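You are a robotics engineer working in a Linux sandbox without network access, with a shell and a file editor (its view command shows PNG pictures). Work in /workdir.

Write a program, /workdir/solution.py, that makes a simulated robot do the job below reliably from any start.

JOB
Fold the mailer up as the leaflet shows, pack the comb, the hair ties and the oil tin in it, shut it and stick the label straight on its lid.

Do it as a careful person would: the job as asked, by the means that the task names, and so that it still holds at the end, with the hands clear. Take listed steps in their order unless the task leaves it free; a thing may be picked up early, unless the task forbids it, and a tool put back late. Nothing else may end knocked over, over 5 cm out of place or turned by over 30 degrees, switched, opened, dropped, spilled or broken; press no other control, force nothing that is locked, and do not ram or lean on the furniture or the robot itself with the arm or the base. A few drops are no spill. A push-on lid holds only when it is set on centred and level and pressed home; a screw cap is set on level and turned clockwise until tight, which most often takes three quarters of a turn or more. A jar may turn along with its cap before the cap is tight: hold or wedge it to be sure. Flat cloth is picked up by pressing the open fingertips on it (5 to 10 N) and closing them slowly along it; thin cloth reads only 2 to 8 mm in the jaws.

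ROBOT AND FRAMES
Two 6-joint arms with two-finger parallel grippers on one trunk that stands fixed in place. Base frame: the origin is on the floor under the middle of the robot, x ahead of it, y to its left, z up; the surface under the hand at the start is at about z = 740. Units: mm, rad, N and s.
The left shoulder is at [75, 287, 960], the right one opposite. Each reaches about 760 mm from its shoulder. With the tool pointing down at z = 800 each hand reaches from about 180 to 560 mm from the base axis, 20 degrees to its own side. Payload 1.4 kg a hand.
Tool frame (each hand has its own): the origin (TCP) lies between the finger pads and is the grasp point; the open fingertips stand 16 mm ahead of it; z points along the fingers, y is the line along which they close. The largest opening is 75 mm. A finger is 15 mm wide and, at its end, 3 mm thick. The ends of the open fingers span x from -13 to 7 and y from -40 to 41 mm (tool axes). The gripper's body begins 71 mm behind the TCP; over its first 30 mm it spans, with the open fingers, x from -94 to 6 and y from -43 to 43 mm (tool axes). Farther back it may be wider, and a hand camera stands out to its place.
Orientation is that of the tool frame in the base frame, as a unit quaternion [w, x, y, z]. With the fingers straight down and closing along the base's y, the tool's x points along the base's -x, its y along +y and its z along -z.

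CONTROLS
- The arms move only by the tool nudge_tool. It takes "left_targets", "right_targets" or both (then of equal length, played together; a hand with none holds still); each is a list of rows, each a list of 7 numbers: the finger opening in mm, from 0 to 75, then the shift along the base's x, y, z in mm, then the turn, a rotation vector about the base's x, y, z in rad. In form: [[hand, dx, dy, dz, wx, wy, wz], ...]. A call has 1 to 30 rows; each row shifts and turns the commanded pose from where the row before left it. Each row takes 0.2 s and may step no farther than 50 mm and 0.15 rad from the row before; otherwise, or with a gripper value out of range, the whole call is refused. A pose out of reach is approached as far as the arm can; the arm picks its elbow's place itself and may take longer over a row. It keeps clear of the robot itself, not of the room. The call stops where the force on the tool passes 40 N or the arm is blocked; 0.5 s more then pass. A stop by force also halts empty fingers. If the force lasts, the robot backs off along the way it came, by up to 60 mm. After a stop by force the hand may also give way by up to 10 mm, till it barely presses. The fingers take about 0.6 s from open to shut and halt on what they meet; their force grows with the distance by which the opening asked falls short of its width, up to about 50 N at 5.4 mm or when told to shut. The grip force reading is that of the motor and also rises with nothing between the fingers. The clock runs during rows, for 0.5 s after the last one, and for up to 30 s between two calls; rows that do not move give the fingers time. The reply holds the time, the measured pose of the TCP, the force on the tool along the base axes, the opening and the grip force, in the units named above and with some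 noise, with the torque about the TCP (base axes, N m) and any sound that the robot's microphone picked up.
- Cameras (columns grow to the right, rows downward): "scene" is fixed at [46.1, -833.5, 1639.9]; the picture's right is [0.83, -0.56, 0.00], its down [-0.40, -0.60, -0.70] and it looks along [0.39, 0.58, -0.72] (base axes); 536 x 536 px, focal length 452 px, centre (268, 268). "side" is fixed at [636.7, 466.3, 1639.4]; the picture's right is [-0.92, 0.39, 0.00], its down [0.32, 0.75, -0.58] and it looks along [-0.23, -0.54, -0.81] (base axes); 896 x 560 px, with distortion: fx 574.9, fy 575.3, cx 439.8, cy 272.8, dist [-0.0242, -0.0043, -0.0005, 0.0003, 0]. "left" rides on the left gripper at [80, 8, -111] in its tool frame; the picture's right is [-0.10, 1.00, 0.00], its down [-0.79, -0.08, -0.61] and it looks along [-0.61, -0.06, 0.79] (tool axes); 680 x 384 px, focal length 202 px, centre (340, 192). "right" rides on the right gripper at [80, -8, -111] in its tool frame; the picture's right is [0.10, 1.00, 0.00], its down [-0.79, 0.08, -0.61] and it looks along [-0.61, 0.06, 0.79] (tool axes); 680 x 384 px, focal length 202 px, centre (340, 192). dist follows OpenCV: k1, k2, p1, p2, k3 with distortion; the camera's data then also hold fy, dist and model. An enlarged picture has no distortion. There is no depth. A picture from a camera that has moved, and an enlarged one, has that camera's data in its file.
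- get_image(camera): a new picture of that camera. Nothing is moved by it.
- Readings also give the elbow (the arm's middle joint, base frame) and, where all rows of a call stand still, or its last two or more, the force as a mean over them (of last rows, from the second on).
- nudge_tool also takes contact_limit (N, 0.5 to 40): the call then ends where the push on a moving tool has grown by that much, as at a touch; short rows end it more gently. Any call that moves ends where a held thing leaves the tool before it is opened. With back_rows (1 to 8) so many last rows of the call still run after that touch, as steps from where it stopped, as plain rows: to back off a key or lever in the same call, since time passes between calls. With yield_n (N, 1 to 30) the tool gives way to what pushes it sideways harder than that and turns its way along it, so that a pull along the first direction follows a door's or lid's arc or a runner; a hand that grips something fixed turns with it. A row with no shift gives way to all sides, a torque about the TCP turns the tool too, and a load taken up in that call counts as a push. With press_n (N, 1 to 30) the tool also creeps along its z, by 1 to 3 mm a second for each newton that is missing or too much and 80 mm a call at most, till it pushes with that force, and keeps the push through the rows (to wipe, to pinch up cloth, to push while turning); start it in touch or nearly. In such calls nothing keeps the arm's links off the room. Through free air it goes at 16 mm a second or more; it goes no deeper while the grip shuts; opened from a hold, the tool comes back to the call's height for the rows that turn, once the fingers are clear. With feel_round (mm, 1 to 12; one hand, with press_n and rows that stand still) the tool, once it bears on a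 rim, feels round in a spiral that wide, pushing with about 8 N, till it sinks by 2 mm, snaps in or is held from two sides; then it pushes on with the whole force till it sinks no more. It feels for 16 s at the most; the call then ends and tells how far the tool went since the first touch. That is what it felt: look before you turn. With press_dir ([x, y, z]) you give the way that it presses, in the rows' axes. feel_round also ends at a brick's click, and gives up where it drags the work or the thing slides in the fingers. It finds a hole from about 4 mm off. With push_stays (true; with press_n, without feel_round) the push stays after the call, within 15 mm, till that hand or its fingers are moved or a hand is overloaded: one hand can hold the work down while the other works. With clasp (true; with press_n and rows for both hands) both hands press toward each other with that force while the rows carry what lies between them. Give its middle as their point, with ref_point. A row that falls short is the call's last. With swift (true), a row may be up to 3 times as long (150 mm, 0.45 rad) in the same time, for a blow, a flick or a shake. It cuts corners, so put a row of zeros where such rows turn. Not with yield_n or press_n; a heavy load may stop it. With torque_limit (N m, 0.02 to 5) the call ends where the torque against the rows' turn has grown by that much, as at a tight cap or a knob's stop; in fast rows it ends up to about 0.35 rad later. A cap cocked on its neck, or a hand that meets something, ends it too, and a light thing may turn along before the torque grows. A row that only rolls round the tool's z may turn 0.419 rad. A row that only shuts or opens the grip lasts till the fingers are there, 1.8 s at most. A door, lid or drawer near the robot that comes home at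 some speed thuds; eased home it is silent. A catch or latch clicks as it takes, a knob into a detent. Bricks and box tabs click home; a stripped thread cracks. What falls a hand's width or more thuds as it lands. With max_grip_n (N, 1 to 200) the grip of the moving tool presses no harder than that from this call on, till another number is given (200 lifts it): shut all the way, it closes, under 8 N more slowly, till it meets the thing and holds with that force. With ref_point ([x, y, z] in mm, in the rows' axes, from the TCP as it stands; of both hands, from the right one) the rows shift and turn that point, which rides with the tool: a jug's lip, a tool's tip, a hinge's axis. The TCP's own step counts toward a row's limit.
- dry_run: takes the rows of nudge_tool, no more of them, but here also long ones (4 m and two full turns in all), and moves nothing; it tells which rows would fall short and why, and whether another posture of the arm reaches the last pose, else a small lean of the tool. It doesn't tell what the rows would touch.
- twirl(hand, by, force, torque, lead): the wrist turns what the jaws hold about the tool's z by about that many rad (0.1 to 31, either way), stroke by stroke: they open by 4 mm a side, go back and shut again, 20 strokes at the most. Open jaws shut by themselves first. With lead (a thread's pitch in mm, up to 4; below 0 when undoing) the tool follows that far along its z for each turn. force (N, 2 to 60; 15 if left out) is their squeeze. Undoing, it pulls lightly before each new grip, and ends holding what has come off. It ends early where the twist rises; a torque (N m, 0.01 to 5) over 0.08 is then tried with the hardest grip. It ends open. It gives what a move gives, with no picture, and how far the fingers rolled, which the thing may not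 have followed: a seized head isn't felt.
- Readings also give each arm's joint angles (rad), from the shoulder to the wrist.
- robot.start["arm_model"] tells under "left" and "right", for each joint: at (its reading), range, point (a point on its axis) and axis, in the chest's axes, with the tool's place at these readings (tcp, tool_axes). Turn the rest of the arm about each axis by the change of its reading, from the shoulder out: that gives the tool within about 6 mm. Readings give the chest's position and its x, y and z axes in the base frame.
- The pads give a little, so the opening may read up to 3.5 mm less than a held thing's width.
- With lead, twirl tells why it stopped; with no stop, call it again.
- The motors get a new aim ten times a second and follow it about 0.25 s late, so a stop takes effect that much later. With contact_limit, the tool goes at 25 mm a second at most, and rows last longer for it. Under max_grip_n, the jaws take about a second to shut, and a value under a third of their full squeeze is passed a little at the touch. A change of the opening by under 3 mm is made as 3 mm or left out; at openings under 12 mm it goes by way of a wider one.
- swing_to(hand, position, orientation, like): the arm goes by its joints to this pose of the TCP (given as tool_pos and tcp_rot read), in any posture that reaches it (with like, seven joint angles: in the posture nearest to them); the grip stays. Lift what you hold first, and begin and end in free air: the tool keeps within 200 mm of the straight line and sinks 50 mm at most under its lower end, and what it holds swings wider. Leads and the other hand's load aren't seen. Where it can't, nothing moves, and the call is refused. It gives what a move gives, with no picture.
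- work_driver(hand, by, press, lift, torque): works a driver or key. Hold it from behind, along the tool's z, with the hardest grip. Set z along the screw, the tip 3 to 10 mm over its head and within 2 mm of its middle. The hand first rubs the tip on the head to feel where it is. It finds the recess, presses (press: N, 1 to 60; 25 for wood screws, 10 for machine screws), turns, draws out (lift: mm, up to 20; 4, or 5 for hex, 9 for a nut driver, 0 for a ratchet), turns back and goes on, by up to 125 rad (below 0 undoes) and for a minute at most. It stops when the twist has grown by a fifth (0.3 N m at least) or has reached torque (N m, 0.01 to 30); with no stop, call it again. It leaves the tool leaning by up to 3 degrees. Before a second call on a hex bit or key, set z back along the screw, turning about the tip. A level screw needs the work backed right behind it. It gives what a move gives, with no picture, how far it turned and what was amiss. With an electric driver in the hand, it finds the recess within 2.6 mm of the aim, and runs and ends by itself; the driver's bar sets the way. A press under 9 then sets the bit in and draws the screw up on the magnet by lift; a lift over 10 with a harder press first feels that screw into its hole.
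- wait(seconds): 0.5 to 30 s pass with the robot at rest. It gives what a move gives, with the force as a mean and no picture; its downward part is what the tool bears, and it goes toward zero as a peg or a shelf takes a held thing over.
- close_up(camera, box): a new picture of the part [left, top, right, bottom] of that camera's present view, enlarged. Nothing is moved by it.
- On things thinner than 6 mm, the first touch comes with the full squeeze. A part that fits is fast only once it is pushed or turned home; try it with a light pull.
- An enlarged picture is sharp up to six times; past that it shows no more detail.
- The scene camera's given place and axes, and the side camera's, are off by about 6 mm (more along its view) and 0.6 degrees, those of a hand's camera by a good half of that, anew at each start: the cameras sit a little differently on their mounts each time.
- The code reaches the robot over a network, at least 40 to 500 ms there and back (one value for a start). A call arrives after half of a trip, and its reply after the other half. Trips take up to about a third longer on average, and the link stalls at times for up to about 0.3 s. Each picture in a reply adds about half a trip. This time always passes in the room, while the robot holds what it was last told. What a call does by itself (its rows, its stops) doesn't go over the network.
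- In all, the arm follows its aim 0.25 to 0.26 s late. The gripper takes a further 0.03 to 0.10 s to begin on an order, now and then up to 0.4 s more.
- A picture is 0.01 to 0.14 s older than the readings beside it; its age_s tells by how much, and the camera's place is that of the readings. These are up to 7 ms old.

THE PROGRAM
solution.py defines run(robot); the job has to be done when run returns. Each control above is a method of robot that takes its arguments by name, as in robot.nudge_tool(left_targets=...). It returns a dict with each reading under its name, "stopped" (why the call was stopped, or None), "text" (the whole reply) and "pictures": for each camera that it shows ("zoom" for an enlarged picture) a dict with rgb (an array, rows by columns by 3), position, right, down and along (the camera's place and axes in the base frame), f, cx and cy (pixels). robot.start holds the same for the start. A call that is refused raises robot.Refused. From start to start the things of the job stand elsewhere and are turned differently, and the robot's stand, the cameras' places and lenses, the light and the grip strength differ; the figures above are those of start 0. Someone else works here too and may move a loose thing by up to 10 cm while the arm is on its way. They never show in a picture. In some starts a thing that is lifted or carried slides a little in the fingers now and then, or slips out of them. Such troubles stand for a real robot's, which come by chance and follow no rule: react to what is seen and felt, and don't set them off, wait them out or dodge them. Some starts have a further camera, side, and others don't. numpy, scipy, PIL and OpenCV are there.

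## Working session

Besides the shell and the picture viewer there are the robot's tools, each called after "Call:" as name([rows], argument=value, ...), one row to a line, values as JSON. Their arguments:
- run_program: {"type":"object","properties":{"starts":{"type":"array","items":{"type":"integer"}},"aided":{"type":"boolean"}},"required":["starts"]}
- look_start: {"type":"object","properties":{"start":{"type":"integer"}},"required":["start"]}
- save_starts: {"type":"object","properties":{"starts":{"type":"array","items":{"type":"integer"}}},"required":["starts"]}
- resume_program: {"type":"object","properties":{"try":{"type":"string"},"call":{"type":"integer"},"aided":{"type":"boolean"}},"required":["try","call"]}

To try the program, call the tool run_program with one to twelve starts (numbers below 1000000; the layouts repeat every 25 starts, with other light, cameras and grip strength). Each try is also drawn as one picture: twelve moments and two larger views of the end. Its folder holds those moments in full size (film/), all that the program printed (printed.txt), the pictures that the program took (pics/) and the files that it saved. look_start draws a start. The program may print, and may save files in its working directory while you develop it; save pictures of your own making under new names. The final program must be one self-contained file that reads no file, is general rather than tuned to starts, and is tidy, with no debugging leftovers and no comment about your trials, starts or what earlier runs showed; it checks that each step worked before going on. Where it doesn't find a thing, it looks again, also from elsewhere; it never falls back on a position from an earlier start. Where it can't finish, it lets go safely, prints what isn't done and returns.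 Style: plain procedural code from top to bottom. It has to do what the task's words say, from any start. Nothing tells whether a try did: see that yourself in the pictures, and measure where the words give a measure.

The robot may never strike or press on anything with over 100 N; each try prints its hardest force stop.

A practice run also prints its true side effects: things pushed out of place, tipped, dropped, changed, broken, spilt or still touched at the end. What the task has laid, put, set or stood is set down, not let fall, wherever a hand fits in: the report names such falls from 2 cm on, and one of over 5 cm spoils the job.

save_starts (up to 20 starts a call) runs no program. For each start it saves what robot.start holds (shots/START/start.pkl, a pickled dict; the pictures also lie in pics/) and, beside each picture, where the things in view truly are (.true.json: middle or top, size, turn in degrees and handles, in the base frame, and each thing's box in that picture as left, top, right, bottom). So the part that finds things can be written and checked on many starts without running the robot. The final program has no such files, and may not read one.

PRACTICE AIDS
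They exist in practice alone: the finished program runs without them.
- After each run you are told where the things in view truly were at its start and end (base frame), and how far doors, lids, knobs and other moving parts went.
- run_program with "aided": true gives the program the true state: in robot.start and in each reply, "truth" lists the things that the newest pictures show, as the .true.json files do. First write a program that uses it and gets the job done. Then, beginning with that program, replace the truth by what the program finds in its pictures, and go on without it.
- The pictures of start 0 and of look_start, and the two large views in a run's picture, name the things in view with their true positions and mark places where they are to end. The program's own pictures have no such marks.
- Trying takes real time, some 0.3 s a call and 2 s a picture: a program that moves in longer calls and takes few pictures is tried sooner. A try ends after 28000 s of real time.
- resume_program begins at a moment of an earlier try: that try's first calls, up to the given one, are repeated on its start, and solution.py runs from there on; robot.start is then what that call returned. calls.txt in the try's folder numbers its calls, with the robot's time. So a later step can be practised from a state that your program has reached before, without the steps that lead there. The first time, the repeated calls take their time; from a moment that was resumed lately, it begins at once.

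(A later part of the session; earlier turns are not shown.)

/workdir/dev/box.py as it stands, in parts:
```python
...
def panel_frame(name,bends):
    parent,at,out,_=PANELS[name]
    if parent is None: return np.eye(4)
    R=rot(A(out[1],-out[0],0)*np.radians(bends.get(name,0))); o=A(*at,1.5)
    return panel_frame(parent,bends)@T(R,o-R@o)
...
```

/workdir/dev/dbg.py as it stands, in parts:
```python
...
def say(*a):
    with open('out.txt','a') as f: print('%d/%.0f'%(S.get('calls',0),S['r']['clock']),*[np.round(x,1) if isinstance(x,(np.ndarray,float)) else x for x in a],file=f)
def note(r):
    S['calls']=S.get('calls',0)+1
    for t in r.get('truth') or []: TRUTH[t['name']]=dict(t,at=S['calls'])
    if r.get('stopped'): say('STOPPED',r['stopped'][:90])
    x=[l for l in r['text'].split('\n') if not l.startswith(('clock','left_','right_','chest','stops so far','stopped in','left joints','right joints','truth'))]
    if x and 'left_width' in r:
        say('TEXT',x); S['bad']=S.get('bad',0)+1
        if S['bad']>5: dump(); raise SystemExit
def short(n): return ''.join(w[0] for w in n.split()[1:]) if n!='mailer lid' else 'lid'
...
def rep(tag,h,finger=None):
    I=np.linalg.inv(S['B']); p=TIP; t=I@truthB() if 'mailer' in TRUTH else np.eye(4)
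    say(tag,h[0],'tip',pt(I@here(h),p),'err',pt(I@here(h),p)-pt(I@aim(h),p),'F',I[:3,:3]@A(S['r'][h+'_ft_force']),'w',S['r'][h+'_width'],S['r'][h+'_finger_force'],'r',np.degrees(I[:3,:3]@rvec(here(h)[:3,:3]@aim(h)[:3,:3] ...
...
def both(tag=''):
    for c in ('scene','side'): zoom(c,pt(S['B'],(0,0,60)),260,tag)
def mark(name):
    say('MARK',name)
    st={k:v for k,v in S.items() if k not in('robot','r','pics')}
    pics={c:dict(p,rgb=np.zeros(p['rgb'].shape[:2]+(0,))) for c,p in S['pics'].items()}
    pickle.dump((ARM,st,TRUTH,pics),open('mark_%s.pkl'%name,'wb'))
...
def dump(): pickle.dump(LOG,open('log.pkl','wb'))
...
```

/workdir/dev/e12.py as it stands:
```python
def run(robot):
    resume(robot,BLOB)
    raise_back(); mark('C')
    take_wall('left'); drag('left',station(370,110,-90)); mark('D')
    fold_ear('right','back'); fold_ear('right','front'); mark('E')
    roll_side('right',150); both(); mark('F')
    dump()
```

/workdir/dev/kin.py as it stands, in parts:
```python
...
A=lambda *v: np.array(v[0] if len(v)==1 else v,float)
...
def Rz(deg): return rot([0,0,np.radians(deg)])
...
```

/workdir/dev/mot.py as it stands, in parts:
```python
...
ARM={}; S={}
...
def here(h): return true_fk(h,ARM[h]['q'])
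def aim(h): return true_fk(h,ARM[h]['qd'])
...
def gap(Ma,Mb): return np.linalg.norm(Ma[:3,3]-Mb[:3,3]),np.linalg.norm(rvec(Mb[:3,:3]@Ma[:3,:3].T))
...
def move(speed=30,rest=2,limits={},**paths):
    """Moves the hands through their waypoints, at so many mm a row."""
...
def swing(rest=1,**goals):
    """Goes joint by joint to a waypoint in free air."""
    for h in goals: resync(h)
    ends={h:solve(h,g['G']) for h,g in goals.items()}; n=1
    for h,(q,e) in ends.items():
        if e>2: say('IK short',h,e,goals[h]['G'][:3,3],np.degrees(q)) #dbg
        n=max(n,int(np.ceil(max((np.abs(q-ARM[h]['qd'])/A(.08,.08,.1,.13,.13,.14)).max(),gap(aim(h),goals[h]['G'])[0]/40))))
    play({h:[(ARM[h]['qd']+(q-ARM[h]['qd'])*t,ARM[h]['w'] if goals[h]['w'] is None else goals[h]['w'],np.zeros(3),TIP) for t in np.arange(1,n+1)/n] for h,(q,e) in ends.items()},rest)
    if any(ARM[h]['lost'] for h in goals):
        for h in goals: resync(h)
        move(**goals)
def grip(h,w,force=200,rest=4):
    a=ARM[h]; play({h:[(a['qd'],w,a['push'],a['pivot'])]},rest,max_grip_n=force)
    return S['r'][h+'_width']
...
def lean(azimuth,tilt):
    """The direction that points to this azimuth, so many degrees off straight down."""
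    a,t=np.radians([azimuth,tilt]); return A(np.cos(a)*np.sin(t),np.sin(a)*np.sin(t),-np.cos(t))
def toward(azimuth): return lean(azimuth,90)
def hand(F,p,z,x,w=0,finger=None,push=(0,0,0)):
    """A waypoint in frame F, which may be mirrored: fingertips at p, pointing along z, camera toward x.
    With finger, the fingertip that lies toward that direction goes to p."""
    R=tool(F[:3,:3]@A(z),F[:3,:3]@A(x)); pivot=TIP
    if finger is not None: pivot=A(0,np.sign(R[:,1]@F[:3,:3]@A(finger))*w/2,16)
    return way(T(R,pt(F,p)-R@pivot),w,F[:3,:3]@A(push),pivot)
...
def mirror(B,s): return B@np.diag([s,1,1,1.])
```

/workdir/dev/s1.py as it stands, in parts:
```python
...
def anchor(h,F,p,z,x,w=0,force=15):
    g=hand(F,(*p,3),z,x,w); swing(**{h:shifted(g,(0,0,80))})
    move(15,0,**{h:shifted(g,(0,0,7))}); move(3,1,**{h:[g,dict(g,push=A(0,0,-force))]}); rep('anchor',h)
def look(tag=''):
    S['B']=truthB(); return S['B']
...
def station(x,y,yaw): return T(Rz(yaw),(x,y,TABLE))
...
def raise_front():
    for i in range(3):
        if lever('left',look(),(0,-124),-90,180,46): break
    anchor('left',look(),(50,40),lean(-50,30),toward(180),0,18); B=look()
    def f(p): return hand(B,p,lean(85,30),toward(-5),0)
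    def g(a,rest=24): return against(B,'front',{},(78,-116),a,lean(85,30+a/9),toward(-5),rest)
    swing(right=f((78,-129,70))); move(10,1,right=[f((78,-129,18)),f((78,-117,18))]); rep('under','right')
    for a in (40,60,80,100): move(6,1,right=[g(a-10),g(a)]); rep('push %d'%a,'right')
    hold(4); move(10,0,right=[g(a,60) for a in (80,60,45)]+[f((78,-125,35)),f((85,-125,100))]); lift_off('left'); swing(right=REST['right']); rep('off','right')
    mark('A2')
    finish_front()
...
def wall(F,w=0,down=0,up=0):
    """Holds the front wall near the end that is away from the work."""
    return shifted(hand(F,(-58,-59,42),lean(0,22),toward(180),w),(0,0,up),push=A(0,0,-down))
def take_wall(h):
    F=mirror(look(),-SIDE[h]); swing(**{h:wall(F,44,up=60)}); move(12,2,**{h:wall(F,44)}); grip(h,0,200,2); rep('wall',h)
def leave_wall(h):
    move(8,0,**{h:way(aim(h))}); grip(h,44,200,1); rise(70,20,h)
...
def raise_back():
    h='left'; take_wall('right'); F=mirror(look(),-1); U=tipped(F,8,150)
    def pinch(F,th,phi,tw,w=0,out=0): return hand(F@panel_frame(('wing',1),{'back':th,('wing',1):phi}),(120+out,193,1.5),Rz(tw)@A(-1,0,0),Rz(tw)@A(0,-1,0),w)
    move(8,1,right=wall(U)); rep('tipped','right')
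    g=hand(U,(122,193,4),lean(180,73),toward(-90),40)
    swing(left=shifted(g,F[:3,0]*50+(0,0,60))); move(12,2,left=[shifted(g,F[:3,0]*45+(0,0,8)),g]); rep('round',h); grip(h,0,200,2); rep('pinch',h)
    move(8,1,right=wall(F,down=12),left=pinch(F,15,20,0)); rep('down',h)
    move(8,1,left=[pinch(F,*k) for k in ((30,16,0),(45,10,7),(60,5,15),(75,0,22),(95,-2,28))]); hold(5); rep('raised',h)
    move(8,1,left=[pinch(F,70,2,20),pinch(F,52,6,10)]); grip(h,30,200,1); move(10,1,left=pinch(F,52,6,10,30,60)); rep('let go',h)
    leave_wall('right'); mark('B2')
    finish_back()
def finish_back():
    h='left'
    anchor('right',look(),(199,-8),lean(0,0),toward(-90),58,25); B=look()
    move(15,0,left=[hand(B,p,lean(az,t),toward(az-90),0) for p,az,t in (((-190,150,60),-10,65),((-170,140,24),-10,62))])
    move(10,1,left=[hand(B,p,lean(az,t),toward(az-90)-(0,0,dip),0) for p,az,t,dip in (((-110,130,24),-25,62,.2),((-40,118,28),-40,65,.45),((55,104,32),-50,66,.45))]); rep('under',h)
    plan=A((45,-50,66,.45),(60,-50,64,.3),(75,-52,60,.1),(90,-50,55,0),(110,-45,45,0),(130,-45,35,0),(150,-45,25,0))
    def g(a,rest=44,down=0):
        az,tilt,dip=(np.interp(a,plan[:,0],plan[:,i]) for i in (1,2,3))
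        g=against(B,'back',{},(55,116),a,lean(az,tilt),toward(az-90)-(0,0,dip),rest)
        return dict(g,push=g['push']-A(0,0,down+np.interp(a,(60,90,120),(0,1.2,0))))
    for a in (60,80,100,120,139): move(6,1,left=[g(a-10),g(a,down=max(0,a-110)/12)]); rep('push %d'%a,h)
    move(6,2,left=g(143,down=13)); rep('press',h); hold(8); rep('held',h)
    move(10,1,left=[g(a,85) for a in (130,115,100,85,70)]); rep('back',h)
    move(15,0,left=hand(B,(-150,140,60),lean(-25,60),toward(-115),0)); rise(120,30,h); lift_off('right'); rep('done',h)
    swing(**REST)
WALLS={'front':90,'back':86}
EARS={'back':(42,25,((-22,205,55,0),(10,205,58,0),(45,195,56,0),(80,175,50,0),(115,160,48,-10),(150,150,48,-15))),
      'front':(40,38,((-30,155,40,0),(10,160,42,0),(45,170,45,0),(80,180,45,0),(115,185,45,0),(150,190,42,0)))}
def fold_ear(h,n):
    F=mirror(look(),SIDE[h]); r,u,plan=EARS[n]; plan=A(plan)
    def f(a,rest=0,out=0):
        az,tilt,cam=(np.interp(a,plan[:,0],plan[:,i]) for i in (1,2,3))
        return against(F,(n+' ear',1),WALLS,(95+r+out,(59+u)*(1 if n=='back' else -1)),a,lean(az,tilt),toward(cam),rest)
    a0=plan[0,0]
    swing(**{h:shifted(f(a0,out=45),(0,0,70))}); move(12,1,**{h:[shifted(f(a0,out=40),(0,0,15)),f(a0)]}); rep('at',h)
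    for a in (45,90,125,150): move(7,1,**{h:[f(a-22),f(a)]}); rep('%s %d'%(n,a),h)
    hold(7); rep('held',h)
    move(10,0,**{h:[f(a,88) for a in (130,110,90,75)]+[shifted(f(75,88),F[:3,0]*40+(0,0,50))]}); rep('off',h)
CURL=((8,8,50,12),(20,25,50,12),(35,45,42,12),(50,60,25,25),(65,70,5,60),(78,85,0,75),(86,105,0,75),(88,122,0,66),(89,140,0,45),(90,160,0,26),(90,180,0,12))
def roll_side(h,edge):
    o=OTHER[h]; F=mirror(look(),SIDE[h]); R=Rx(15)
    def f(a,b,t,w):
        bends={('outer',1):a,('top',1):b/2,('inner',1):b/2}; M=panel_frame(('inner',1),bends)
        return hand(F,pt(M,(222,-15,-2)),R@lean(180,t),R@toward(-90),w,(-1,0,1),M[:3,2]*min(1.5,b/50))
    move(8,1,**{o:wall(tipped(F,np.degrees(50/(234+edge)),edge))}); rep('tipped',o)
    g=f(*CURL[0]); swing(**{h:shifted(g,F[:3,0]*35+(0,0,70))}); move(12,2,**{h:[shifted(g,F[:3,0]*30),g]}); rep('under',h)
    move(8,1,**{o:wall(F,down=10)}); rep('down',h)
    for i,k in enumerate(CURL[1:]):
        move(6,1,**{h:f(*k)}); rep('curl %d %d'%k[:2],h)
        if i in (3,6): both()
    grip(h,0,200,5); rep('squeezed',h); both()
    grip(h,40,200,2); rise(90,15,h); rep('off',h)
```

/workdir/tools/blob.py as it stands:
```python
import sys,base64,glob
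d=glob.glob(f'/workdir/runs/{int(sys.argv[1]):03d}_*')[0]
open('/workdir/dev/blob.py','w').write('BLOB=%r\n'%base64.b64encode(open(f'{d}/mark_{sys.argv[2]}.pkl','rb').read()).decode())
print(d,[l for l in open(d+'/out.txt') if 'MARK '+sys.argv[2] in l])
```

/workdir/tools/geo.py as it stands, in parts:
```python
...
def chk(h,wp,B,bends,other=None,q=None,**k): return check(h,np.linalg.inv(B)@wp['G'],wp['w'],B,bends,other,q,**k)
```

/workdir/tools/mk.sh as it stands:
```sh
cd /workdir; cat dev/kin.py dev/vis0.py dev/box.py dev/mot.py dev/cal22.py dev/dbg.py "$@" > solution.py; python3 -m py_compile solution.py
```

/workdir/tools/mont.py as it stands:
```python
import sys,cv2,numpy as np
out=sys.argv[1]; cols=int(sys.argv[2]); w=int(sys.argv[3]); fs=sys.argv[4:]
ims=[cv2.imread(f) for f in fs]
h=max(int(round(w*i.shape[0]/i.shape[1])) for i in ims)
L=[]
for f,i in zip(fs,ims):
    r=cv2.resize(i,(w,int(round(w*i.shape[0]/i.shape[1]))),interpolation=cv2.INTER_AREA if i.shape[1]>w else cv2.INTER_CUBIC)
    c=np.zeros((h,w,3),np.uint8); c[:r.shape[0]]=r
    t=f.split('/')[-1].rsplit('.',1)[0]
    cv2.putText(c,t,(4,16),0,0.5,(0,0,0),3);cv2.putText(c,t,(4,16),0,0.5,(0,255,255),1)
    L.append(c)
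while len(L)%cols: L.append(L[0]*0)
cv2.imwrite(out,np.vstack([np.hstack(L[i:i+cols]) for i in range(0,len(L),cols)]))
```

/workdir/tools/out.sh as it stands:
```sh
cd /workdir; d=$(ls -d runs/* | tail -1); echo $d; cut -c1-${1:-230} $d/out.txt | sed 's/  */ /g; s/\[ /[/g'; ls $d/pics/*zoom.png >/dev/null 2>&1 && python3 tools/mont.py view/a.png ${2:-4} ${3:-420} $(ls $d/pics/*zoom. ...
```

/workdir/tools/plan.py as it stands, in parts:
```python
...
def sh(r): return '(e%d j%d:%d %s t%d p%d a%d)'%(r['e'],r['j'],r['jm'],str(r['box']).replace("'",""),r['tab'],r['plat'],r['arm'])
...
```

```bash
cd /workdir; tools/out.sh 220 4 420
```

```text
runs/040_start22
67/191 TEXT ['right hand out of reach, approached as far as the arm can: row 8 (row 8: the arm would meet the other arm; short by 10.0 mm and 0.07 rad)']
68/192 TEXT ['right hand out of reach, approached as far as the arm can: row 1 (row 1: the arm would meet the other arm; short by 17.0 mm and 0.105 rad)']
69/193 TEXT ['right hand out of reach, approached as far as the arm can: row 1 (row 1: the arm would meet the other arm; short by 17.0 mm and 0.105 rad)']
71/195 TEXT ['right hand out of reach, approached as far as the arm can: row 2 (row 2: the arm would meet the other arm; short by 6.0 mm and 0.035 rad)', 'the left forearm leant on something, up to 4 N']
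72/196 TEXT ['right hand out of reach, approached as far as the arm can: row 1 (row 1: the arm would meet the other arm; short by 23.0 mm and 0.122 rad)']
73/196 TEXT ['right hand out of reach, approached as far as the arm can: row 1 (row 1: the arm would meet the other arm; short by 19.0 mm and 0.105 rad)']
```

```bash
cd /workdir; sed -i "s/F=mirror(look(),-SIDE\[h\]); swing(\*\*{h:wall(F,44,up=60)})/swing(**{OTHER[h]:REST[OTHER[h]]}); F=mirror(look(),-SIDE[h]); swing(**{h:wall(F,44,up=60)})/" dev/s1.py; tools/mk.sh dev/blob.py dev/s1.py dev/e12.py
```

```text
(no output)
```

Call:
resume_program(try="038_start22", call=66, aided=true)

```text
start 22: the program ran to its end; ended at 396 s after 83 calls; force stops 0; side effects: kit box front is still touched; picture: runs/041_start22/film.png
truly, at the start (base frame, mm): mailer middle [313.0, -4.0, 741.0], turned -68.0 degrees; comb middle [619.0, 320.0, 748.0], turned 14.0 degrees; mailer inside top [317.0, -2.0, 743.0], turned -68.0 degrees; hair ties middle [435.0, 397.0, 748.0], turned 43.0 degrees; oil tin middle [360.0, 240.0, 749.0], turned -49.0 degrees; label middle [412.0, -304.0, 815.0], turned -96.0 degrees; mailer front wall middle [228.0, -37.0, 741.0], turned to 0.0 degrees (shut 90.0, open 0.0); mailer left inner wall middle [239.0, 184.0, 741.0], turned to 0.0 degrees (shut 90.0, open 0.0); mailer left back ear middle [352.0, 142.0, 741.0], turned to 0.0 degrees (shut 90.0, open 0.0); mailer left wall top middle [252.0, 152.0, 741.0], turned to 0.0 degrees (shut 90.0, open 0.0); mailer right front ear middle [274.0, -149.0, 741.0], turned to -0.0 degrees (shut 90.0, open 0.0); mailer left outer wall middle [265.0, 118.0, 741.0], turned to -0.0 degrees (shut 90.0, open 0.0); mailer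 left front ear middle [185.0, 76.0, 741.0], turned to -0.0 degrees (shut 90.0, open 0.0); mailer right outer wall middle [362.0, -125.0, 741.0], turned to -0.0 degrees (shut 90.0, open 0.0); mailer left lid wing middle [442.0, 167.0, 741.0], turned to 0.0 degrees (shut 90.0, open 0.0); mailer back wall middle [399.0, 30.0, 741.0], turned to -0.0 degrees (shut 90.0, open 0.0)
truly, at the end (base frame, mm): mailer middle [358.0, 114.0, 742.0], turned -89.0 degrees; comb middle [494.0, 479.0, 748.0], turned 19.0 degrees; mailer inside top [362.0, 115.0, 743.0], turned -89.0 degrees; hair ties middle [332.0, 512.0, 748.0], turned 29.0 degrees; oil tin middle [222.0, 462.0, 749.0], turned -8.0 degrees; label middle [412.0, -304.0, 815.0], turned -96.0 degrees; mailer right inner wall middle [359.0, 9.0, 806.0], turned to 60.6 degrees (shut 90.0, open 0.0); mailer left front ear middle [293.0, 234.0, 773.0], turned to -9.9 degrees (shut 90.0, open 0.0); mailer front wall middle [299.0, 114.0, 774.0], turned to 90.7 degrees (shut 90.0, open 0.0); mailer right wall top middle [360.0, -23.0, 796.0], turned to 55.3 degrees (shut 90.0, open 0.0); mailer right front ear middle [327.0, 19.0, 772.0], turned to 89.1 degrees (shut 90.0, open 0.0); mailer right outer wall middle [359.0, -4.0, 767.0], turned to 51.4 degrees (shut 90.0, open 0.0); mailer left outer wall middle [356.0, 245.0, 742.0], turned to 0.7 degrees (shut 90.0, open 0.0); mailer left wall top middle [356.0, 281.0, 742.0], turned to 1.2 degrees (shut 90.0, open 0.0); mailer left inner wall middle [355.0, 317.0, 744.0], turned to 1.1 degrees (shut 90.0, open 0.0); mailer right back ear middle [450.0, -6.0, 742.0], turned to 0.9 degrees (shut 90.0, open 0.0)
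truly, parts that move: mailer front wall turns from 90 (shut) to 0 (open) degrees: 0 at the start, 0 to 118.1 on the way, 90.7 at the end; mailer left inner wall turns from 90 (shut) to 0 (open) degrees: 0 at the start, 0 to 1.1 on the way, 1.1 at the end; mailer left back ear turns from 90 (shut) to 0 (open) degrees: 0 at the start, 0 to 3.8 on the way, 3.8 at the end; mailer left wall top turns from 90 (shut) to 0 (open) degrees: 0 at the start, 0 to 1.4 on the way, 1.2 at the end; mailer right front ear turns from 90 (shut) to 0 (open) degrees: -0 at the start, -10.1 to 160.7 on the way, 89.1 at the end; mailer left outer wall turns from 90 (shut) to 0 (open) degrees: -0 at the start, -0 to 3.5 on the way, 0.7 at the end; mailer left front ear turns from 90 (shut) to 0 (open) degrees: -0 at the start, -10.1 to -0 on the way, -9.9 at the end; mailer right outer wall turns from 90 (shut) to 0 (open) degrees: -0 at the start, -0.9 to 90.5 on the way, 51.4 at the end
```

```bash
cd /workdir; tools/out.sh 220 4 420
```

```text
runs/041_start22
70/200 wall r tip [57.6 -59.4 40.7] err [-0.4 -0.4 -1.3] F [0.8 -0.9 2.8] w 2.5 57.8 r [-0.1 0. 0. ] B [2. 2. -1.] fw=90 lfe=-10 rfe=-10
71/201 tipped r tip [69.9 -58.5 53.7] err [5.2 0.5 -0.7] F [-0.2 0.5 -1.4] w 2.5 57.0 r [-0.4 -1.3 -0.2] B [8. 3. -1.] fw=90 lfe=-10 rfe=-10 row=3 rwt=1
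73/209 round l tip [-115.8 191.7 41.9] err [3. -1.3 0. ] F [-0.8 0.4 1.5] w 40.3 0.0 r [-0.1 -0.1 -0.5] B [7. 3. -1.] fw=89 lfe~-10 rfe=-10 row=3 rwt=1
74/210 pinch l tip [-115.6 192. 42.2] err [3.2 -1. 0.4] F [-2. 0.6 1.6] w 2.0 57.0 r [-0.4 -0.1 -0.3] B [7. 3. -1.] fw=88 lfe~-10 llw=18 lid=2 rbe=5 rfe=-10 riw=1 row=4 rwt=2
75/212 down l tip [-117.8 181.1 43.6] err [0.3 -4.4 -3.4] F [-3. 2.2 -1.6] w 2.0 57.1 r [-2.4 0.7 -0.1] B [6. -2. -1.] fw=93 lfe~-10 llw=21 lid=6 rbe=1 rfe=-10 riw=1 row=1 rwt=1
77/224 raised l tip [-114.5 83.1 157.8] err [5.5 34.7 22.7] F [-5.3 5.2 1.1] w 2.2 56.6 r [7.5 -3. 3.9] B [9. -5. -4.] bw=12 fw=118 lfe~-10 llw=7 lid=64 rbe=1 rfe=-10 riw=1 row=6 rwt=1
80/231 let go l tip [-177. 135.8 112.3] err [2.4 2. -0.8] F [0. 0.2 -1.6] w 30.1 0.0 r [0. 0.6 0.1] B [6. 1. -2.] bw=-2 fw=91 lfe~-10 llw=7 lid~37 rbe=1 rfe=-10 riw=1 rwt=1
83/235 MARK B2
86/245 anchor r tip [198.1 -8.6 -0. ] err [-0.9 -0.6 -3. ] F [-0.7 -1.2 28.8] w 57.8 0.1 r [-0.1 0. -0.1] B [0. 0. 0.] bw~-1 fw~87 lfe~-10 llw=7 lid~37 rbe=1 rfe=-10
87/248 IK short left 13.2 [495. 68.5 778.5] [13.3 95. 9.5 86.3 24.5 -39.6]
88/254 under l tip [54.9 101.8 31.7] err [2. 0.2 2.2] F [-2.3 -0.8 1.7] w 0.0 43.9 r [0.6 0.1 -0.1] B [22. 37. -14.] fw=86 lfe~-10 llw~7 lid=25 rbe=1 rfe=-10 rlw=1
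88/254 IK short left 10.0 [490.5 65.7 789.3] [13.8 86. 25.3 80. 25.1 -35.2]
88/254 IK short left 13.1 [483.9 61.4 795.9] [14.4 94.1 7.3 86.3 26.2 -29.3]
89/256 push 60 l tip [56.8 85.4 30.7] err [-4.1 -11.5 -15.1] F [0.6 0.4 -1.1] w 0.0 43.9 r [-3.1 1.7 -0.2] B [22. 37. -14.] fw=86 lfe~-10 llw~7 lid=25 rbe=1 rfe=-10 rlw=1
89/256 IK short left 24.5 [476.7 56.4 801.4] [15.5 96.7 3.7 86.3 28.8 -22.2]
89/256 IK short left 192.4 [468.6 51. 805.3] [16.6 116.3 3.7 86.3 31.4 -15.8]
90/259 STOPPED stopped in row 11 (left hand): the arm was blocked (hand on something outside); the comman
91/261 STOPPED stopped in row 4 (left hand): the arm was blocked (hand on something outside); the command
92/263 STOPPED stopped in row 4 (left hand): the arm was blocked (hand on something outside); the command
92/263 push 80 l tip [57.5 68.9 10.6] err [0. 0. 0.] F [-1.3 2.1 5.2] w 0.0 43.5 r [0. 0. 0.] B [22. 37. -14.] fw=86 lfe~-10 llw~7 rfe=-10 rlw~1
93/266 push 100 l tip [49. 30. 44.] err [-6. -23.1 -14.3] F [3.9 4.2 -2.1] w 0.0 44.1 r [-3.2 3. -1.6] B [22. 37. -14.] fw=86 lfe=-10 llw~7 rfe=-10 rlw~1
94/268 push 120 l tip [44.5 10.6 32.9] err [-10.5 -23.3 -19.9] F [3.2 2.6 -0.8] w 0.0 43.7 r [-3.2 3.9 -1.3] B [22. 37. -14.] fw=86 lfe=-10 llw~7 rfe=-10 rlw~1
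95/270 push 139 l tip [35.7 -2.8 13.8] err [-19.3 -21.4 -28.1] F [2.3 2.3 -0.2] w 0.0 43.6 r [-2. 5.6 -1. ] B [22. 37. -14.] fw=86 lfe=-10 llw~7 rfe=-10 rlw~1
96/272 press l tip [27.4 5. 2.2] err [-27.6 -10.9 -36.8] F [0.7 1.1 6.7] w 0.0 44.0 r [1.3 7.6 -1. ] B [22. 37. -14.] fw=86 lfe=-10 llw~7 rfe=-10 rlw~1
97/280 held l tip [27.4 5. 2.2] err [-27.6 -10.9 -36.8] F [0.1 2. 5.9] w 0.0 43.7 r [1.3 7.6 -1. ] B [22. 37. -14.] fw=86 lfe=-10 llw~7 rfe=-10 rlw~1
98/284 back l tip [51.6 78.8 37.4] err [-3.3 -3.5 -16.3] F [-2.5 -4.1 1. ] w 0.0 43.9 r [0.8 2.1 -0.3] B [22. 37. -14.] fw=86 lfe~-10 llw~7 lid=8 rfe=-10 rlw~1
102/291 done l tip [-150.8 135.4 172.9] err [-0.8 -4.6 -7.1] F [1.2 -1. -1.1] w 0.0 43.7 r [0. 0.7 -0.2] B [22. 37. -14.] fw~86 lfe~-10 llw~7 lid~8 rfe=-10 rlw~1
103/295 MARK C
107/303 wall l tip [-56.5 -64.1 31. ] err [1.7 -5. -11. ] F [-0.3 -0.3 4.5] w 2.2 57.0 r [0.4 0.6 0.9] B [-1. -2. 0.] fw=89 lfe=-10 llw~14 lid~8 rfe=-10 rlw~1
108/305 dragged l tip [-56.6 -62.6 33.2] err [1.4 -3.6 -9.8] F [0.7 1.1 -1.8] w 2.2 56.7 r [0.5 0.8 1.2] B [-1. 0. 1.] fw=89 lfe=-10 llw~14 lid~8 rfe=-10 rlw~1
108/305 MARK D
108/305 IK short right 79.9 [475.7 -73.1 843.1] [13.9 79.9 14.9 86.3 36.2 -67.5]
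109/310 IK short right 3.9 [473.8 -68.5 788.2] [14.5 78.5 32.1 86.3 36. -66.9]
110/313 at r tip [132.8 71.8 18.6] err [0.4 -8.4 -6.4] F [-0.1 1. -0.5] w 0.0 43.9 r [-1. -0.8 0.6] B [0. -1. 0.] fw=89 lfe=-10 llw~14 lid~8 rfe=-10 rlw=1
111/316 back 45 r tip [124.5 25.9 27.7] err [-3.1 -8.1 -0.6] F [-0.3 3.2 -1.6] w 0.0 43.7 r [-1.6 0.3 0.7] B [0. -2. 0.] fw=89 lfe=-10 llw~14 lid~8 rfe=-10 rlw=1
112/318 back 90 r tip [91.6 15.5 32.4] err [-7.4 -3.3 3. ] F [-1.1 2.2 -1. ] w 0.0 43.7 r [0. 1.5 1.2] B [0. -2. 0.] fw=89 lfe=-10 llw~14 lid~8 rfe=-10 rlw~1
113/320 back 125 r tip [64.7 28.2 37.5] err [-9.4 4.1 8.5] F [2.5 -2. 2.1] w 0.0 43.4 r [1.8 1.9 1. ] B [0. -2. 0.] fw=89 lfe=-10 llw~14 lid~8 rfe=-10 rlw~1
114/322 back 150 r tip [52.1 44.9 38.1] err [-8.6 8.7 9.9] F [1.9 -1.6 2. ] w 0.0 44.2 r [2.6 1.5 -0. ] B [0. -2. 0.] fw=89 lfe=-10 llw~14 lid~8 rfe=-10 rlw=1
115/330 held r tip [51.1 46. 39.2] err [-9.5 9.7 11. ] F [1.3 -2. 1.5] w 0.0 43.6 r [2.8 1.6 -0.1] B [-1. -2. 0.] fw=89 lfe=-10 llw~14 lid~8 rfe=-10 rlw=1
116/334 off r tip [148.8 21.8 77.3] err [-0.9 0.6 -1.9] F [-1.2 1.1 -0.9] w 0.0 43.4 r [0.2 -0.4 -0.1] B [-1. -3. 0.] fw=89 lfe=-10 llw~14 lid~8 rfe=-10 rlw~1
118/339 at r tip [125.8 -84.1 38.4] err [-1.8 -1.6 -1.1] F [2.2 -1.7 1. ] w 0.0 43.2 r [-0.3 -0.1 0.2] B [0. 0. 0.] fw=89 lfe=-10 llw~14 lid~8 rfe=-10 rlw~1
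119/342 front 45 r tip [125.6 -40.9 36.8] err [-0.7 -7.4 -2.8] F [0.9 -4.1 1.1] w 0.0 43.7 r [-1.2 -0. 0.6] B [-4. 6. 1.] fw=89 lfe=-10 llw~14 lid~8 rfe=27 rlw~1
120/344 front 90 r tip [95.5 -21. 38.3] err [-3.6 -2. -1.2] F [2.9 -2.6 1.5] w 0.0 43.8 r [0.5 0. 0.3] B [-5. 6. 1.] fw=89 lfe=-10 llw~14 lid~8 rfe=92 rlw~1
121/346 front 125 r tip [70.9 -28.1 38.5] err [-4.5 -4.1 -1. ] F [1.5 -1.4 1.1] w 0.0 44.0 r [-0.3 0.5 0.6] B [-4. 2. 0.] fw=89 lfe=-10 llw~14 lid~8 rfe=130 rlw~1
122/347 front 150 r tip [58.7 -45.9 37.8] err [-3.7 -10.3 -1.7] F [1.5 -2. 1.2] w 0.0 44.0 r [-1.7 0.4 1. ] B [-4. 1. 0.] fw=90 lfe=-10 llw~14 lid~8 rfe=161 rlw~1
123/355 held r tip [58.7 -47.2 37.6] err [-3.7 -11.6 -1.9] F [2. -1.4 1.1] w 0.0 43.7 r [-2.1 0.1 1. ] B [-4. -1. 0.] fw=90 lfe=-10 llw~14 lid~8 rfe=160 rlw~1
124/359 off r tip [146.4 -19.2 89.8] err [-2.9 2.4 0.3] F [-0.6 1.5 -1.6] w 0.0 44.0 r [0.7 -0.1 -0. ] B [-4. -1. 0.] fw=90 lfe=-10 llw~14 lid~8 rfe=94 rlw~1
124/359 MARK E
125/360 tipped l tip [-67.7 -63.7 41.8] err [-3.4 -4.7 -11.8] F [0.7 2. -1.4] w 2.2 56.4 r [0.2 2.2 1.5] B [-9. -1. 1.] fw=88 lfe=-10 liw=1 llw~14 low=3 lwt=1 lid~8 rfe=94 rlw~1
127/367 under r tip [221.9 -13.6 19.2] err [-2.1 0.2 0.8] F [0.8 -0.1 1.5] w 12.1 0.0 r [0.1 0.5 0.5] B [-9. -2. 1.] fw=88 lbe~4 lfe=-10 liw=1 llw~14 low=4 lwt=1 lid~8 rfe=94 rlw~1
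128/368 down r tip [222.9 -15.4 15.4] err [-1.1 -1.6 -3. ] F [1.2 -0.1 1.2] w 11.9 0.0 r [-0.2 -0.1 0.3] B [-8. -4. 1.] fw=91 lbe~4 lfe=-10 liw=1 llw~14 lwt=1 lid~8 rfe=94 riw=4 rlw~1 row=9 rwt=5
129/371 curl 20 25 r tip [207.8 -13.9 56.1] err [-0.3 -0.1 -1. ] F [1.1 -0.1 -2.2] w 11.9 0.1 r [0.2 0. 0.1] B [-8. -4. 1.] fw=91 lbe~4 lfe=-10 liw=1 llw~14 lwt=1 lid~8 rfe=94 riw=9 rlw~1 row=22 rwt=10
130/373 curl 35 45 r tip [171. -15.3 90.4] err [-1.2 -1.2 -0.8] F [1.1 -0.1 -2.8] w 11.9 0.0 r [-0. 0.6 0.3] B [-8. -4. 1.] fw=91 lbe~4 lfe=-10 liw=1 llw~14 lwt=1 lid~8 rfe=94 riw=8 rlw~1 row=46 rwt=9
131/376 curl 50 60 r tip [135.1 -14.1 102.9] err [-3. -0.5 0. ] F [3.3 -2.2 0.1] w 25.7 0.1 r [0.2 0.7 0.2] B [-8. -4. 1.] fw=91 lbe~4 lfe=-10 liw=1 llw~14 lwt=1 lid~8 rfe=94 riw=6 rlw~1 row=70 rwt=6
132/379 curl 65 70 r tip [116.1 -15.2 103.5] err [-4.2 -0.9 -0.2] F [3.5 -1. 0.4] w 60.1 0.1 r [0.1 0.6 0.5] B [-8. -4. 1.] fw=91 lbe~4 lfe=-10 liw=1 llw~14 lwt=1 lid~8 rfe=94 riw=6 rlw~1 row=90 rwt=7
135/381 curl 78 85 r tip [100.8 -16.3 89.2] err [3.4 -1.2 -0.3] F [3.5 -1.2 1.8] w 74.5 0.0 r [-0.2 -0.8 0.2] B [-8. -4. 1.] fw=91 lbe~4 lfe=-10 liw=1 llw~14 lwt=1 lid~8 rfe=94 riw=14 rlw~1 row=90 rwt=45
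136/383 curl 86 105 r tip [90. -17.2 63.6] err [6.3 -2.1 -0.8] F [4.2 -3.2 2.2] w 74.5 0.1 r [-0.2 -1.2 0.2] B [-8. -4. 1.] fw=91 lbe~4 lfe=-10 liw=1 llw~14 lwt=1 lid~8 rfe=94 riw=9 rlw~1 row=90 rwt=91
137/385 curl 88 122 r tip [85.3 -16.3 49.3] err [4.2 -1.2 2.2] F [-0.4 0.1 4.5] w 65.9 0.0 r [0. -1.1 -0. ] B [-8. -4. 1.] fw=91 lbe~4 lfe=-10 liw~1 llw~14 lwt=1 lid~8 rfe=94 riw=22 rlw~1 row=90 rwt=99
140/387 curl 89 140 r tip [77.9 -13.9 33.6] err [-1. 1.1 1.4] F [-1.4 -0.4 3.4] w 45.0 0.5 r [0.5 -0.1 0.1] B [-7. -4. 1.] fw=91 lbe~4 lfe=-10 liw~1 llw~14 lwt=1 lid~8 rfe=94 riw=39 rlw~1 row=90 rwt=99
141/388 curl 90 160 r tip [82.4 -12. 23.2] err [-1.1 3. 3. ] F [-2.3 0. 2.8] w 26.3 0.7 r [0.9 -0.2 0.1] B [-7. -4. 1.] fw=91 lbe~4 lfe=-10 liw~1 llw~14 lwt=1 lid~8 rfe=93 riw=60 rlw~1 row=90 rwt=99
142/390 curl 90 180 r tip [87.9 -11.9 24.6] err [-6. 3.2 9.9] F [-3.3 1. 2.2] w 13.9 12.9 r [0.7 1.3 0.3] B [-7. -4. 1.] fw=91 lbe~4 lfe=-10 liw~1 llw~14 lwt=1 lid~8 rfe=90 riw=101 rlw~1 row=90 rwt=72
143/392 squeezed r tip [89.9 -12. 25.1] err [-4. 3.1 10.4] F [-4.3 1. 1.6] w 8.6 34.0 r [0.9 0.9 0.9] B [-7. -3. 1.] fw=91 lbe~4 lfe=-10 liw~1 llw~14 lwt=1 lid~8 rfe=90 riw=112 rlw~1 row=90 rwt=68
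147/396 off r tip [90. -12.7 106.1] err [-3.9 2.3 1.4] F [0.1 -0.8 -1.6] w 39.8 0.1 r [0.3 0.9 0.7] B [-6. -3. 1.] fw=91 lbe~4 lfe=-10 liw=1 llw~14 lwt=1 lid~8 rfe=89 riw=61 rlw~1 row=51 rwt=55
149/396 MARK F
```

View /workdir/view/a.png

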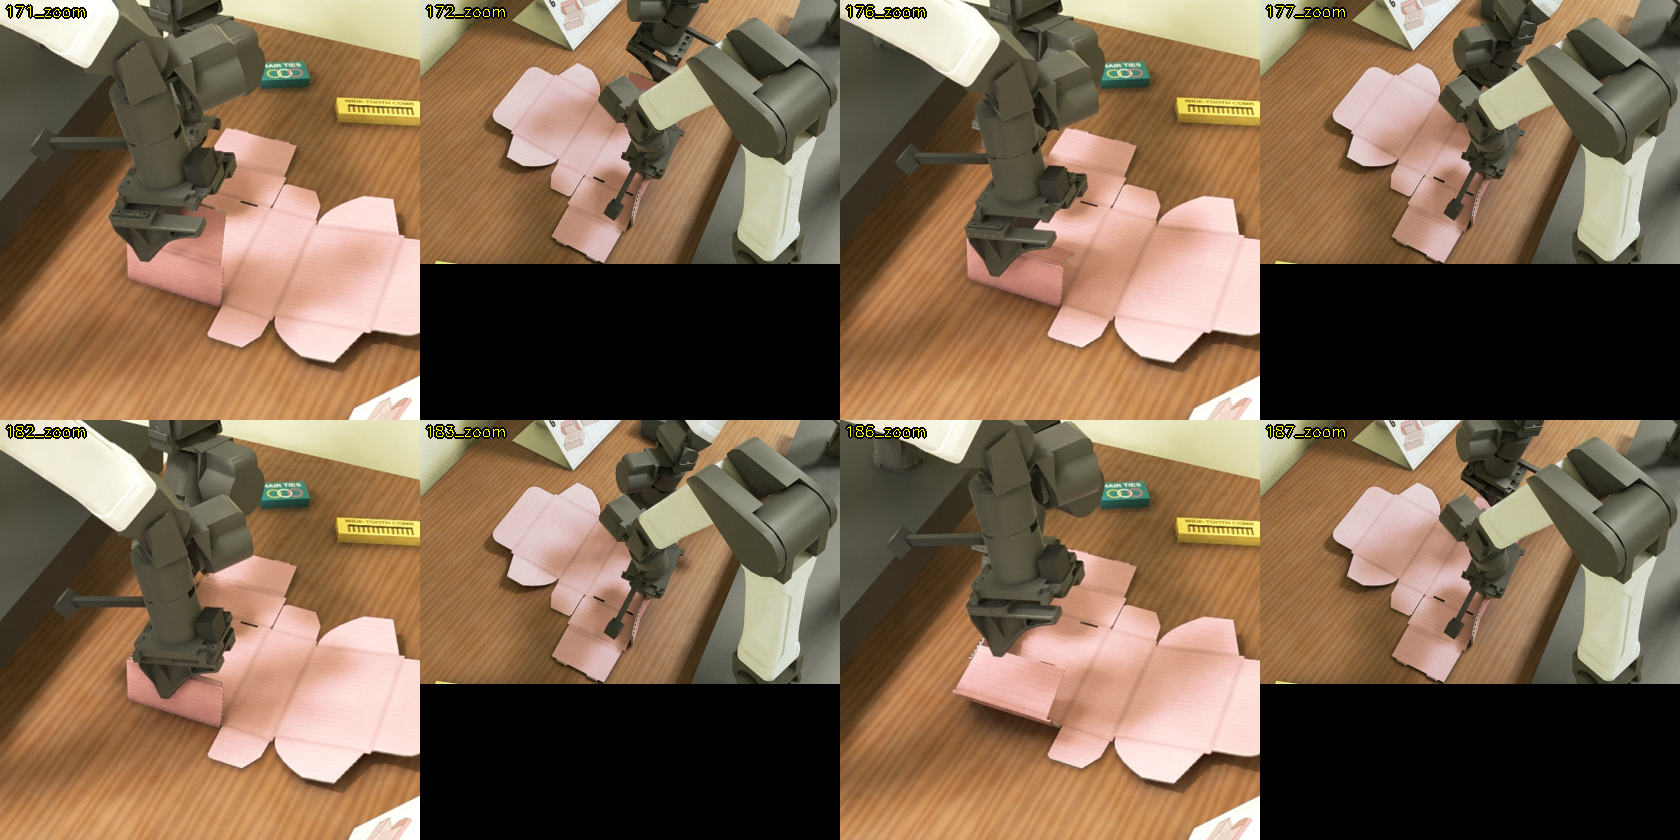

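```bash
cd /workdir; tail -32 runs/041_start22/calls.txt | cut -c1-200 | head -8; grep -h -o "blocked[^\"]*" -r runs/041_start22/*.txt | head -3
```

```text
118 338.8 s nudge_tool
119 341.5 s nudge_tool
120 343.6 s nudge_tool
121 345.6 s nudge_tool
122 347.3 s nudge_tool
123 355.0 s wait
124 358.7 s nudge_tool
125 360.2 s nudge_tool
blocked (hand on something outside); the comman
blocked (hand on something outside); the command
blocked (hand on something outside); the command
```

```bash
cd /workdir
python3 - <<'E'
s=open('dev/s1.py').read()
s=s.replace("""    move(8,1,right=wall(F,down=12),left=pinch(F,15,20,0)); rep('down',h)
""","""    move(8,1,right=wall(F),left=pinch(F,8,22,0)); rep('down',h); leave_wall('right')
    anchor('right',look(),(199,-8),lean(0,0),toward(-90),58,25); F=mirror(look(),-1)
""")
s=s.replace("""    leave_wall('right'); mark('B2')
""","""    mark('B2')
""")
s=s.replace("""    anchor('right',look(),(199,-8),lean(0,0),toward(-90),58,25); B=look()
    move(15,0""","""    B=look()
    move(15,0""")
s=s.replace("(150,190,42,0)))}","(150,190,42,0)))}").replace("for a in (45,90,125,150): move(7","for a in (45,90,120,143): move(7")
s=s.replace("""        if i in (3,6): both()
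    grip(h,0,200,5); rep('squeezed',h); both()
""","""        if i==7: mark('L'+h[0])
    lock(h,f)
def lock(h,f):
    g=f(90,180,0,12)
    move(3,3,dict(max_grip_n=6),**{h:dict(g,w=0,push=A(0,0,0))}); rep('light',h)
    for d in (4,8,12): move(3,2,**{h:dict(g,w=0,push=A(0,0,-d))}); rep('down %d'%d,h)
    grip(h,0,200,5); rep('squeezed',h); both()
""")
open('dev/s1.py','w').write(s)
s=open('dev/mot.py').read()
s=s.replace("""    if any(ARM[h]['lost'] for h in goals):
""","""    for h in goals: ARM[h]['lost']|=bool(gap(here(h),aim(h))[0]>8)
    if any(ARM[h]['lost'] for h in goals):
        say('RESYNC',[gap(here(h),aim(h))[0] for h in goals]) #dbg
""")
open('dev/mot.py','w').write(s)
s=open('dev/dbg.py').read()
s=s.replace("r['stopped'][:90]","r['stopped'][:200]").replace("if S['bad']>5:","if S['bad']>8:")
s=s.replace("def mark(name):","def need(name,lo,hi):\n    t=TRUTH['mailer '+name]\n    if not lo<=t['now']<=hi and t['at']>S['calls']-8: say('NEED',name,t['now']); both(); dump(); raise SystemExit\ndef mark(name):")
open('dev/dbg.py','w').write(s)
E
sed -i "s/^    mark('B2')/    need('back wall',30,70); mark('B2')/; s/^    swing(\*\*REST)$/    swing(**REST); need('back wall',75,100)/" dev/s1.py; tools/mk.sh dev/blob.py dev/s1.py dev/e12.py
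```

```text
(no output)
```

Call:
resume_program(try="038_start22", call=66, aided=true)

```text
start 22: the program ran to its end; ended at 245 s after 22 calls; force stops 0; side effects: kit box right roll is still touched; kit box right inner is still touched; picture: runs/042_start22/film.png
truly, at the start (base frame, mm): mailer middle [313.0, -4.0, 741.0], turned -68.0 degrees; comb middle [619.0, 320.0, 748.0], turned 14.0 degrees; mailer inside top [317.0, -2.0, 743.0], turned -68.0 degrees; hair ties middle [435.0, 397.0, 748.0], turned 43.0 degrees; oil tin middle [360.0, 240.0, 749.0], turned -49.0 degrees; label middle [412.0, -304.0, 815.0], turned -96.0 degrees; mailer front wall middle [228.0, -37.0, 741.0], turned to 0.0 degrees (shut 90.0, open 0.0); mailer left inner wall middle [239.0, 184.0, 741.0], turned to 0.0 degrees (shut 90.0, open 0.0); mailer left back ear middle [352.0, 142.0, 741.0], turned to 0.0 degrees (shut 90.0, open 0.0); mailer left wall top middle [252.0, 152.0, 741.0], turned to 0.0 degrees (shut 90.0, open 0.0); mailer right front ear middle [274.0, -149.0, 741.0], turned to -0.0 degrees (shut 90.0, open 0.0); mailer left outer wall middle [265.0, 118.0, 741.0], turned to -0.0 degrees (shut 90.0, open 0.0); mailer left front ear middle [185.0, 76.0, 741.0], turned to -0.0 degrees (shut 90.0, open 0.0); mailer right outer wall middle [362.0, -125.0, 741.0], turned to -0.0 degrees (shut 90.0, open 0.0); mailer left lid wing middle [442.0, 167.0, 741.0], turned to 0.0 degrees (shut 90.0, open 0.0); mailer back wall middle [399.0, 30.0, 741.0], turned to -0.0 degrees (shut 90.0, open 0.0)
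truly, at the end (base frame, mm): mailer middle [354.0, 32.0, 742.0], turned -55.0 degrees; comb middle [494.0, 479.0, 748.0], turned 19.0 degrees; mailer inside top [357.0, 35.0, 743.0], turned -55.0 degrees; hair ties middle [332.0, 512.0, 748.0], turned 29.0 degrees; oil tin middle [222.0, 462.0, 749.0], turned -8.0 degrees; label middle [412.0, -304.0, 815.0], turned -96.0 degrees; mailer right inner wall middle [471.0, -133.0, 741.0], turned to 0.1 degrees (shut 90.0, open 0.0); mailer right wall top middle [451.0, -104.0, 741.0], turned to 0.0 degrees (shut 90.0, open 0.0); mailer right outer wall middle [430.0, -75.0, 741.0], turned to -0.1 degrees (shut 90.0, open 0.0); mailer left lid wing middle [419.0, 215.0, 792.0], turned to 1.5 degrees (shut 90.0, open 0.0); mailer right front ear middle [371.0, -104.0, 772.0], turned to -10.3 degrees (shut 90.0, open 0.0); mailer right back ear middle [498.0, -14.0, 744.0], turned to 1.4 degrees (shut 90.0, open 0.0); mailer left back ear middle [357.0, 183.0, 744.0], turned to 0.2 degrees (shut 90.0, open 0.0); label feeder middle [454.0, -308.0, 777.0], turned -96.0 degrees; mailer tuck flap middle [527.0, 155.0, 859.0], turned to -0.0 degrees (shut 90.0, open 0.0); mailer right lid wing middle [548.0, 34.0, 792.0], turned to 1.2 degrees (shut 90.0, open 0.0)
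truly, parts that move: mailer front wall turns from 90 (shut) to 0 (open) degrees: 0 at the start, 0 to 91.9 on the way, 86.8 at the end; mailer left inner wall turns from 90 (shut) to 0 (open) degrees: 0 at the start, 0 to 0 on the way, -0 at the end; mailer left back ear turns from 90 (shut) to 0 (open) degrees: 0 at the start, 0 to 0.2 on the way, 0.2 at the end; mailer left wall top turns from 90 (shut) to 0 (open) degrees: 0 at the start, 0 to 0.1 on the way, 0.1 at the end; mailer right front ear turns from 90 (shut) to 0 (open) degrees: -0 at the start, -11.2 to -0 on the way, -10.3 at the end; mailer left outer wall turns from 90 (shut) to 0 (open) degrees: -0 at the start, -0 to 0.1 on the way, 0 at the end; mailer left front ear turns from 90 (shut) to 0 (open) degrees: -0 at the start, -10.1 to -0 on the way, -10.1 at the end; mailer right outer wall turns from 90 (shut) to 0 (open) degrees: -0 at the start, -0.1 to 9 on the way, -0.1 at the end
```

```bash
cd /workdir; tools/out.sh 220 4 420
```

```text
runs/042_start22
70/200 wall r tip [58. -59.1 40.6] err [0. -0.1 -1.4] F [0.3 1. 3.8] w 2.5 57.1 r [-0.2 -0.1 0.1] B [1. 3. -1.] fw=90 lfe=-10 rfe=-10
71/201 tipped r tip [69.7 -58.5 53.6] err [5. 0.5 -0.8] F [0.5 0.4 -2. ] w 2.5 57.0 r [0. -1.5 -0.1] B [9. 3. -1.] fw=89 lfe=-10 rfe=-10 row=3 rwt=1
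73/209 round l tip [-116.8 191.4 42.3] err [2. -1.6 0.5] F [-1.1 -0.1 0.8] w 40.3 0.1 r [-0.2 -0.1 -0.5] B [7. 2. -1.] fw=89 lfe~-10 rfe=-10 row=3 rwt=1
74/210 pinch l tip [-116.4 191.7 42.4] err [2.4 -1.3 0.6] F [-1.9 0.6 1.6] w 2.0 57.0 r [-0.4 -0.3 -0.2] B [7. 3. -1.] fw=87 lfe~-10 llw=18 lid=2 rbe=5 rfe=-10 riw=1 row=4 rwt=2
75/212 down l tip [-117.1 184.8 30.9] err [0.5 -5.2 -1.4] F [-2.5 0.9 1.1] w 2.0 57.1 r [-1.5 0.3 -0.5] B [6. -2. -1.] fw=92 lfe~-10 llw=22 lid=3 rbe=1 rfe=-10 riw=1 rwt=1
81/225 anchor r tip [197.8 -8.4 -0.4] err [-1.2 -0.4 -3.4] F [-0.3 -1.6 28. ] w 57.4 0.0 r [-0.3 -0. -0.2] B [0. 0. 0.] bw=3 fw~87 lfe~-10 llw=21 lid=4 rbe=1 rfe=-10 row=1
83/237 raised l tip [-104.1 70.8 161.6] err [15.8 22.4 26.5] F [4.9 4.7 -1.1] w 2.0 57.3 r [7.6 -4.8 -0.2] B [3. -22. 6.] bw~3 fw~87 lfe~-10 llw=-3 lid~4 rbe=4 rfe=-10 riw=2 rlw=1 row=9 rwt=8
86/244 let go l tip [-177.8 134.9 111.9] err [1.6 1. -1.2] F [1.1 -0.1 -1.3] w 29.9 0.2 r [-0.2 0.5 0.4] B [-2. -13. 3.] bw~5 fw~87 lfe~-10 llw=2 lid~48 rbe=1 rfe=-10 rlw=1
86/244 NEED back wall 5.0
```

```bash
cd /workdir; cat > tools/t7.py <<'E'
from plan import *
B=station(360,45,-55); F=mirror(B,-1)
def pinch(F,th,phi,tw,w=0,out=0): return hand(F@panel_frame(('wing',1),{'back':th,('wing',1):phi}),(120+out,193,1.5),Rz(tw)@A(-1,0,0),Rz(tw)@A(0,-1,0),w)
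for k in ((8,22,0),(45,10,7),(95,-2,28)):
    b={'front':86,'back':k[0],('wing',-1):k[1]}
    L=chk('left',pinch(F,*k),B,b,skip=(('wing',-1),'lid')); print(k,sh(L))
    for p,az,t,c in (((-75,5),180,35,0),((-75,5),180,35,180),((-75,5),165,35,0),((-75,10),165,25,0)):
        print('   ',p,az,t,c,sh(chk('right',hand(B,(*p,3),lean(az,t),toward(c),0),B,b,L['P'])),sh(chk('right',hand(B,(*p,83),lean(az,t),toward(c),0),B,b,L['P'])))
E
cd tools; python3 t7.py
```

```text
(8, 22, 0) (e0 j5:27 (58, flap, 18) t15 p129 a999)
    (-75, 5) 180 35 0 (e0 j6:46 (11, base, 18) t14 p106 a130) (e0 j4:39 (67, front, 18) t94 p137 a164)
    (-75, 5) 180 35 180 (e0 j6:21 (2, base, 68) t5 p147 a156) (e0 j6:21 (29, front, 68) t85 p151 a171)
    (-75, 5) 165 35 0 (e0 j6:46 (10, front, 68) t13 p89 a138) (e0 j6:46 (61, front, 68) t93 p117 a172)
    (-75, 10) 165 25 0 (e0 j6:49 (13, base, 18) t16 p88 a114) (e0 j4:44 (71, front, 42) t96 p114 a158)
(45, 10, 7) (e0 j5:21 (56, flap, 18) t47 p110 a999)
    (-75, 5) 180 35 0 (e0 j6:46 (11, base, 18) t14 p106 a94) (e0 j4:39 (67, front, 18) t94 p137 a104)
    (-75, 5) 180 35 180 (e0 j6:21 (2, base, 68) t5 p147 a128) (e0 j6:21 (29, front, 68) t85 p151 a130)
    (-75, 5) 165 35 0 (e0 j6:46 (10, front, 68) t13 p89 a106) (e0 j6:46 (61, front, 68) t93 p117 a118)
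    (-75, 10) 165 25 0 (e0 j6:49 (13, base, 18) t16 p88 a89) (e0 j4:44 (71, front, 42) t96 p114 a95)
(95, -2, 28) (e0 j3:12 (45, flap, 18) t107 p80 a999)
    (-75, 5) 180 35 0 (e0 j6:46 (-31, flap, 200) t14 p106 a20) (e0 j4:39 (-7, flap, 200) t94 p137 a25)
    (-75, 5) 180 35 180 (e0 j6:21 (-34, lid, 200) t5 p147 a54) (e0 j6:21 (-27, flap, 200) t85 p151 a52)
    (-75, 5) 165 35 0 (e0 j6:46 (-23, flap, 200) t13 p89 a22) (e0 j6:46 (5, flap, 200) t93 p117 a25)
    (-75, 10) 165 25 0 (e0 j6:49 (-33, flap, 200) t16 p88 a7) (e0 j4:44 (-1, flap, 101) t96 p114 a6)
```

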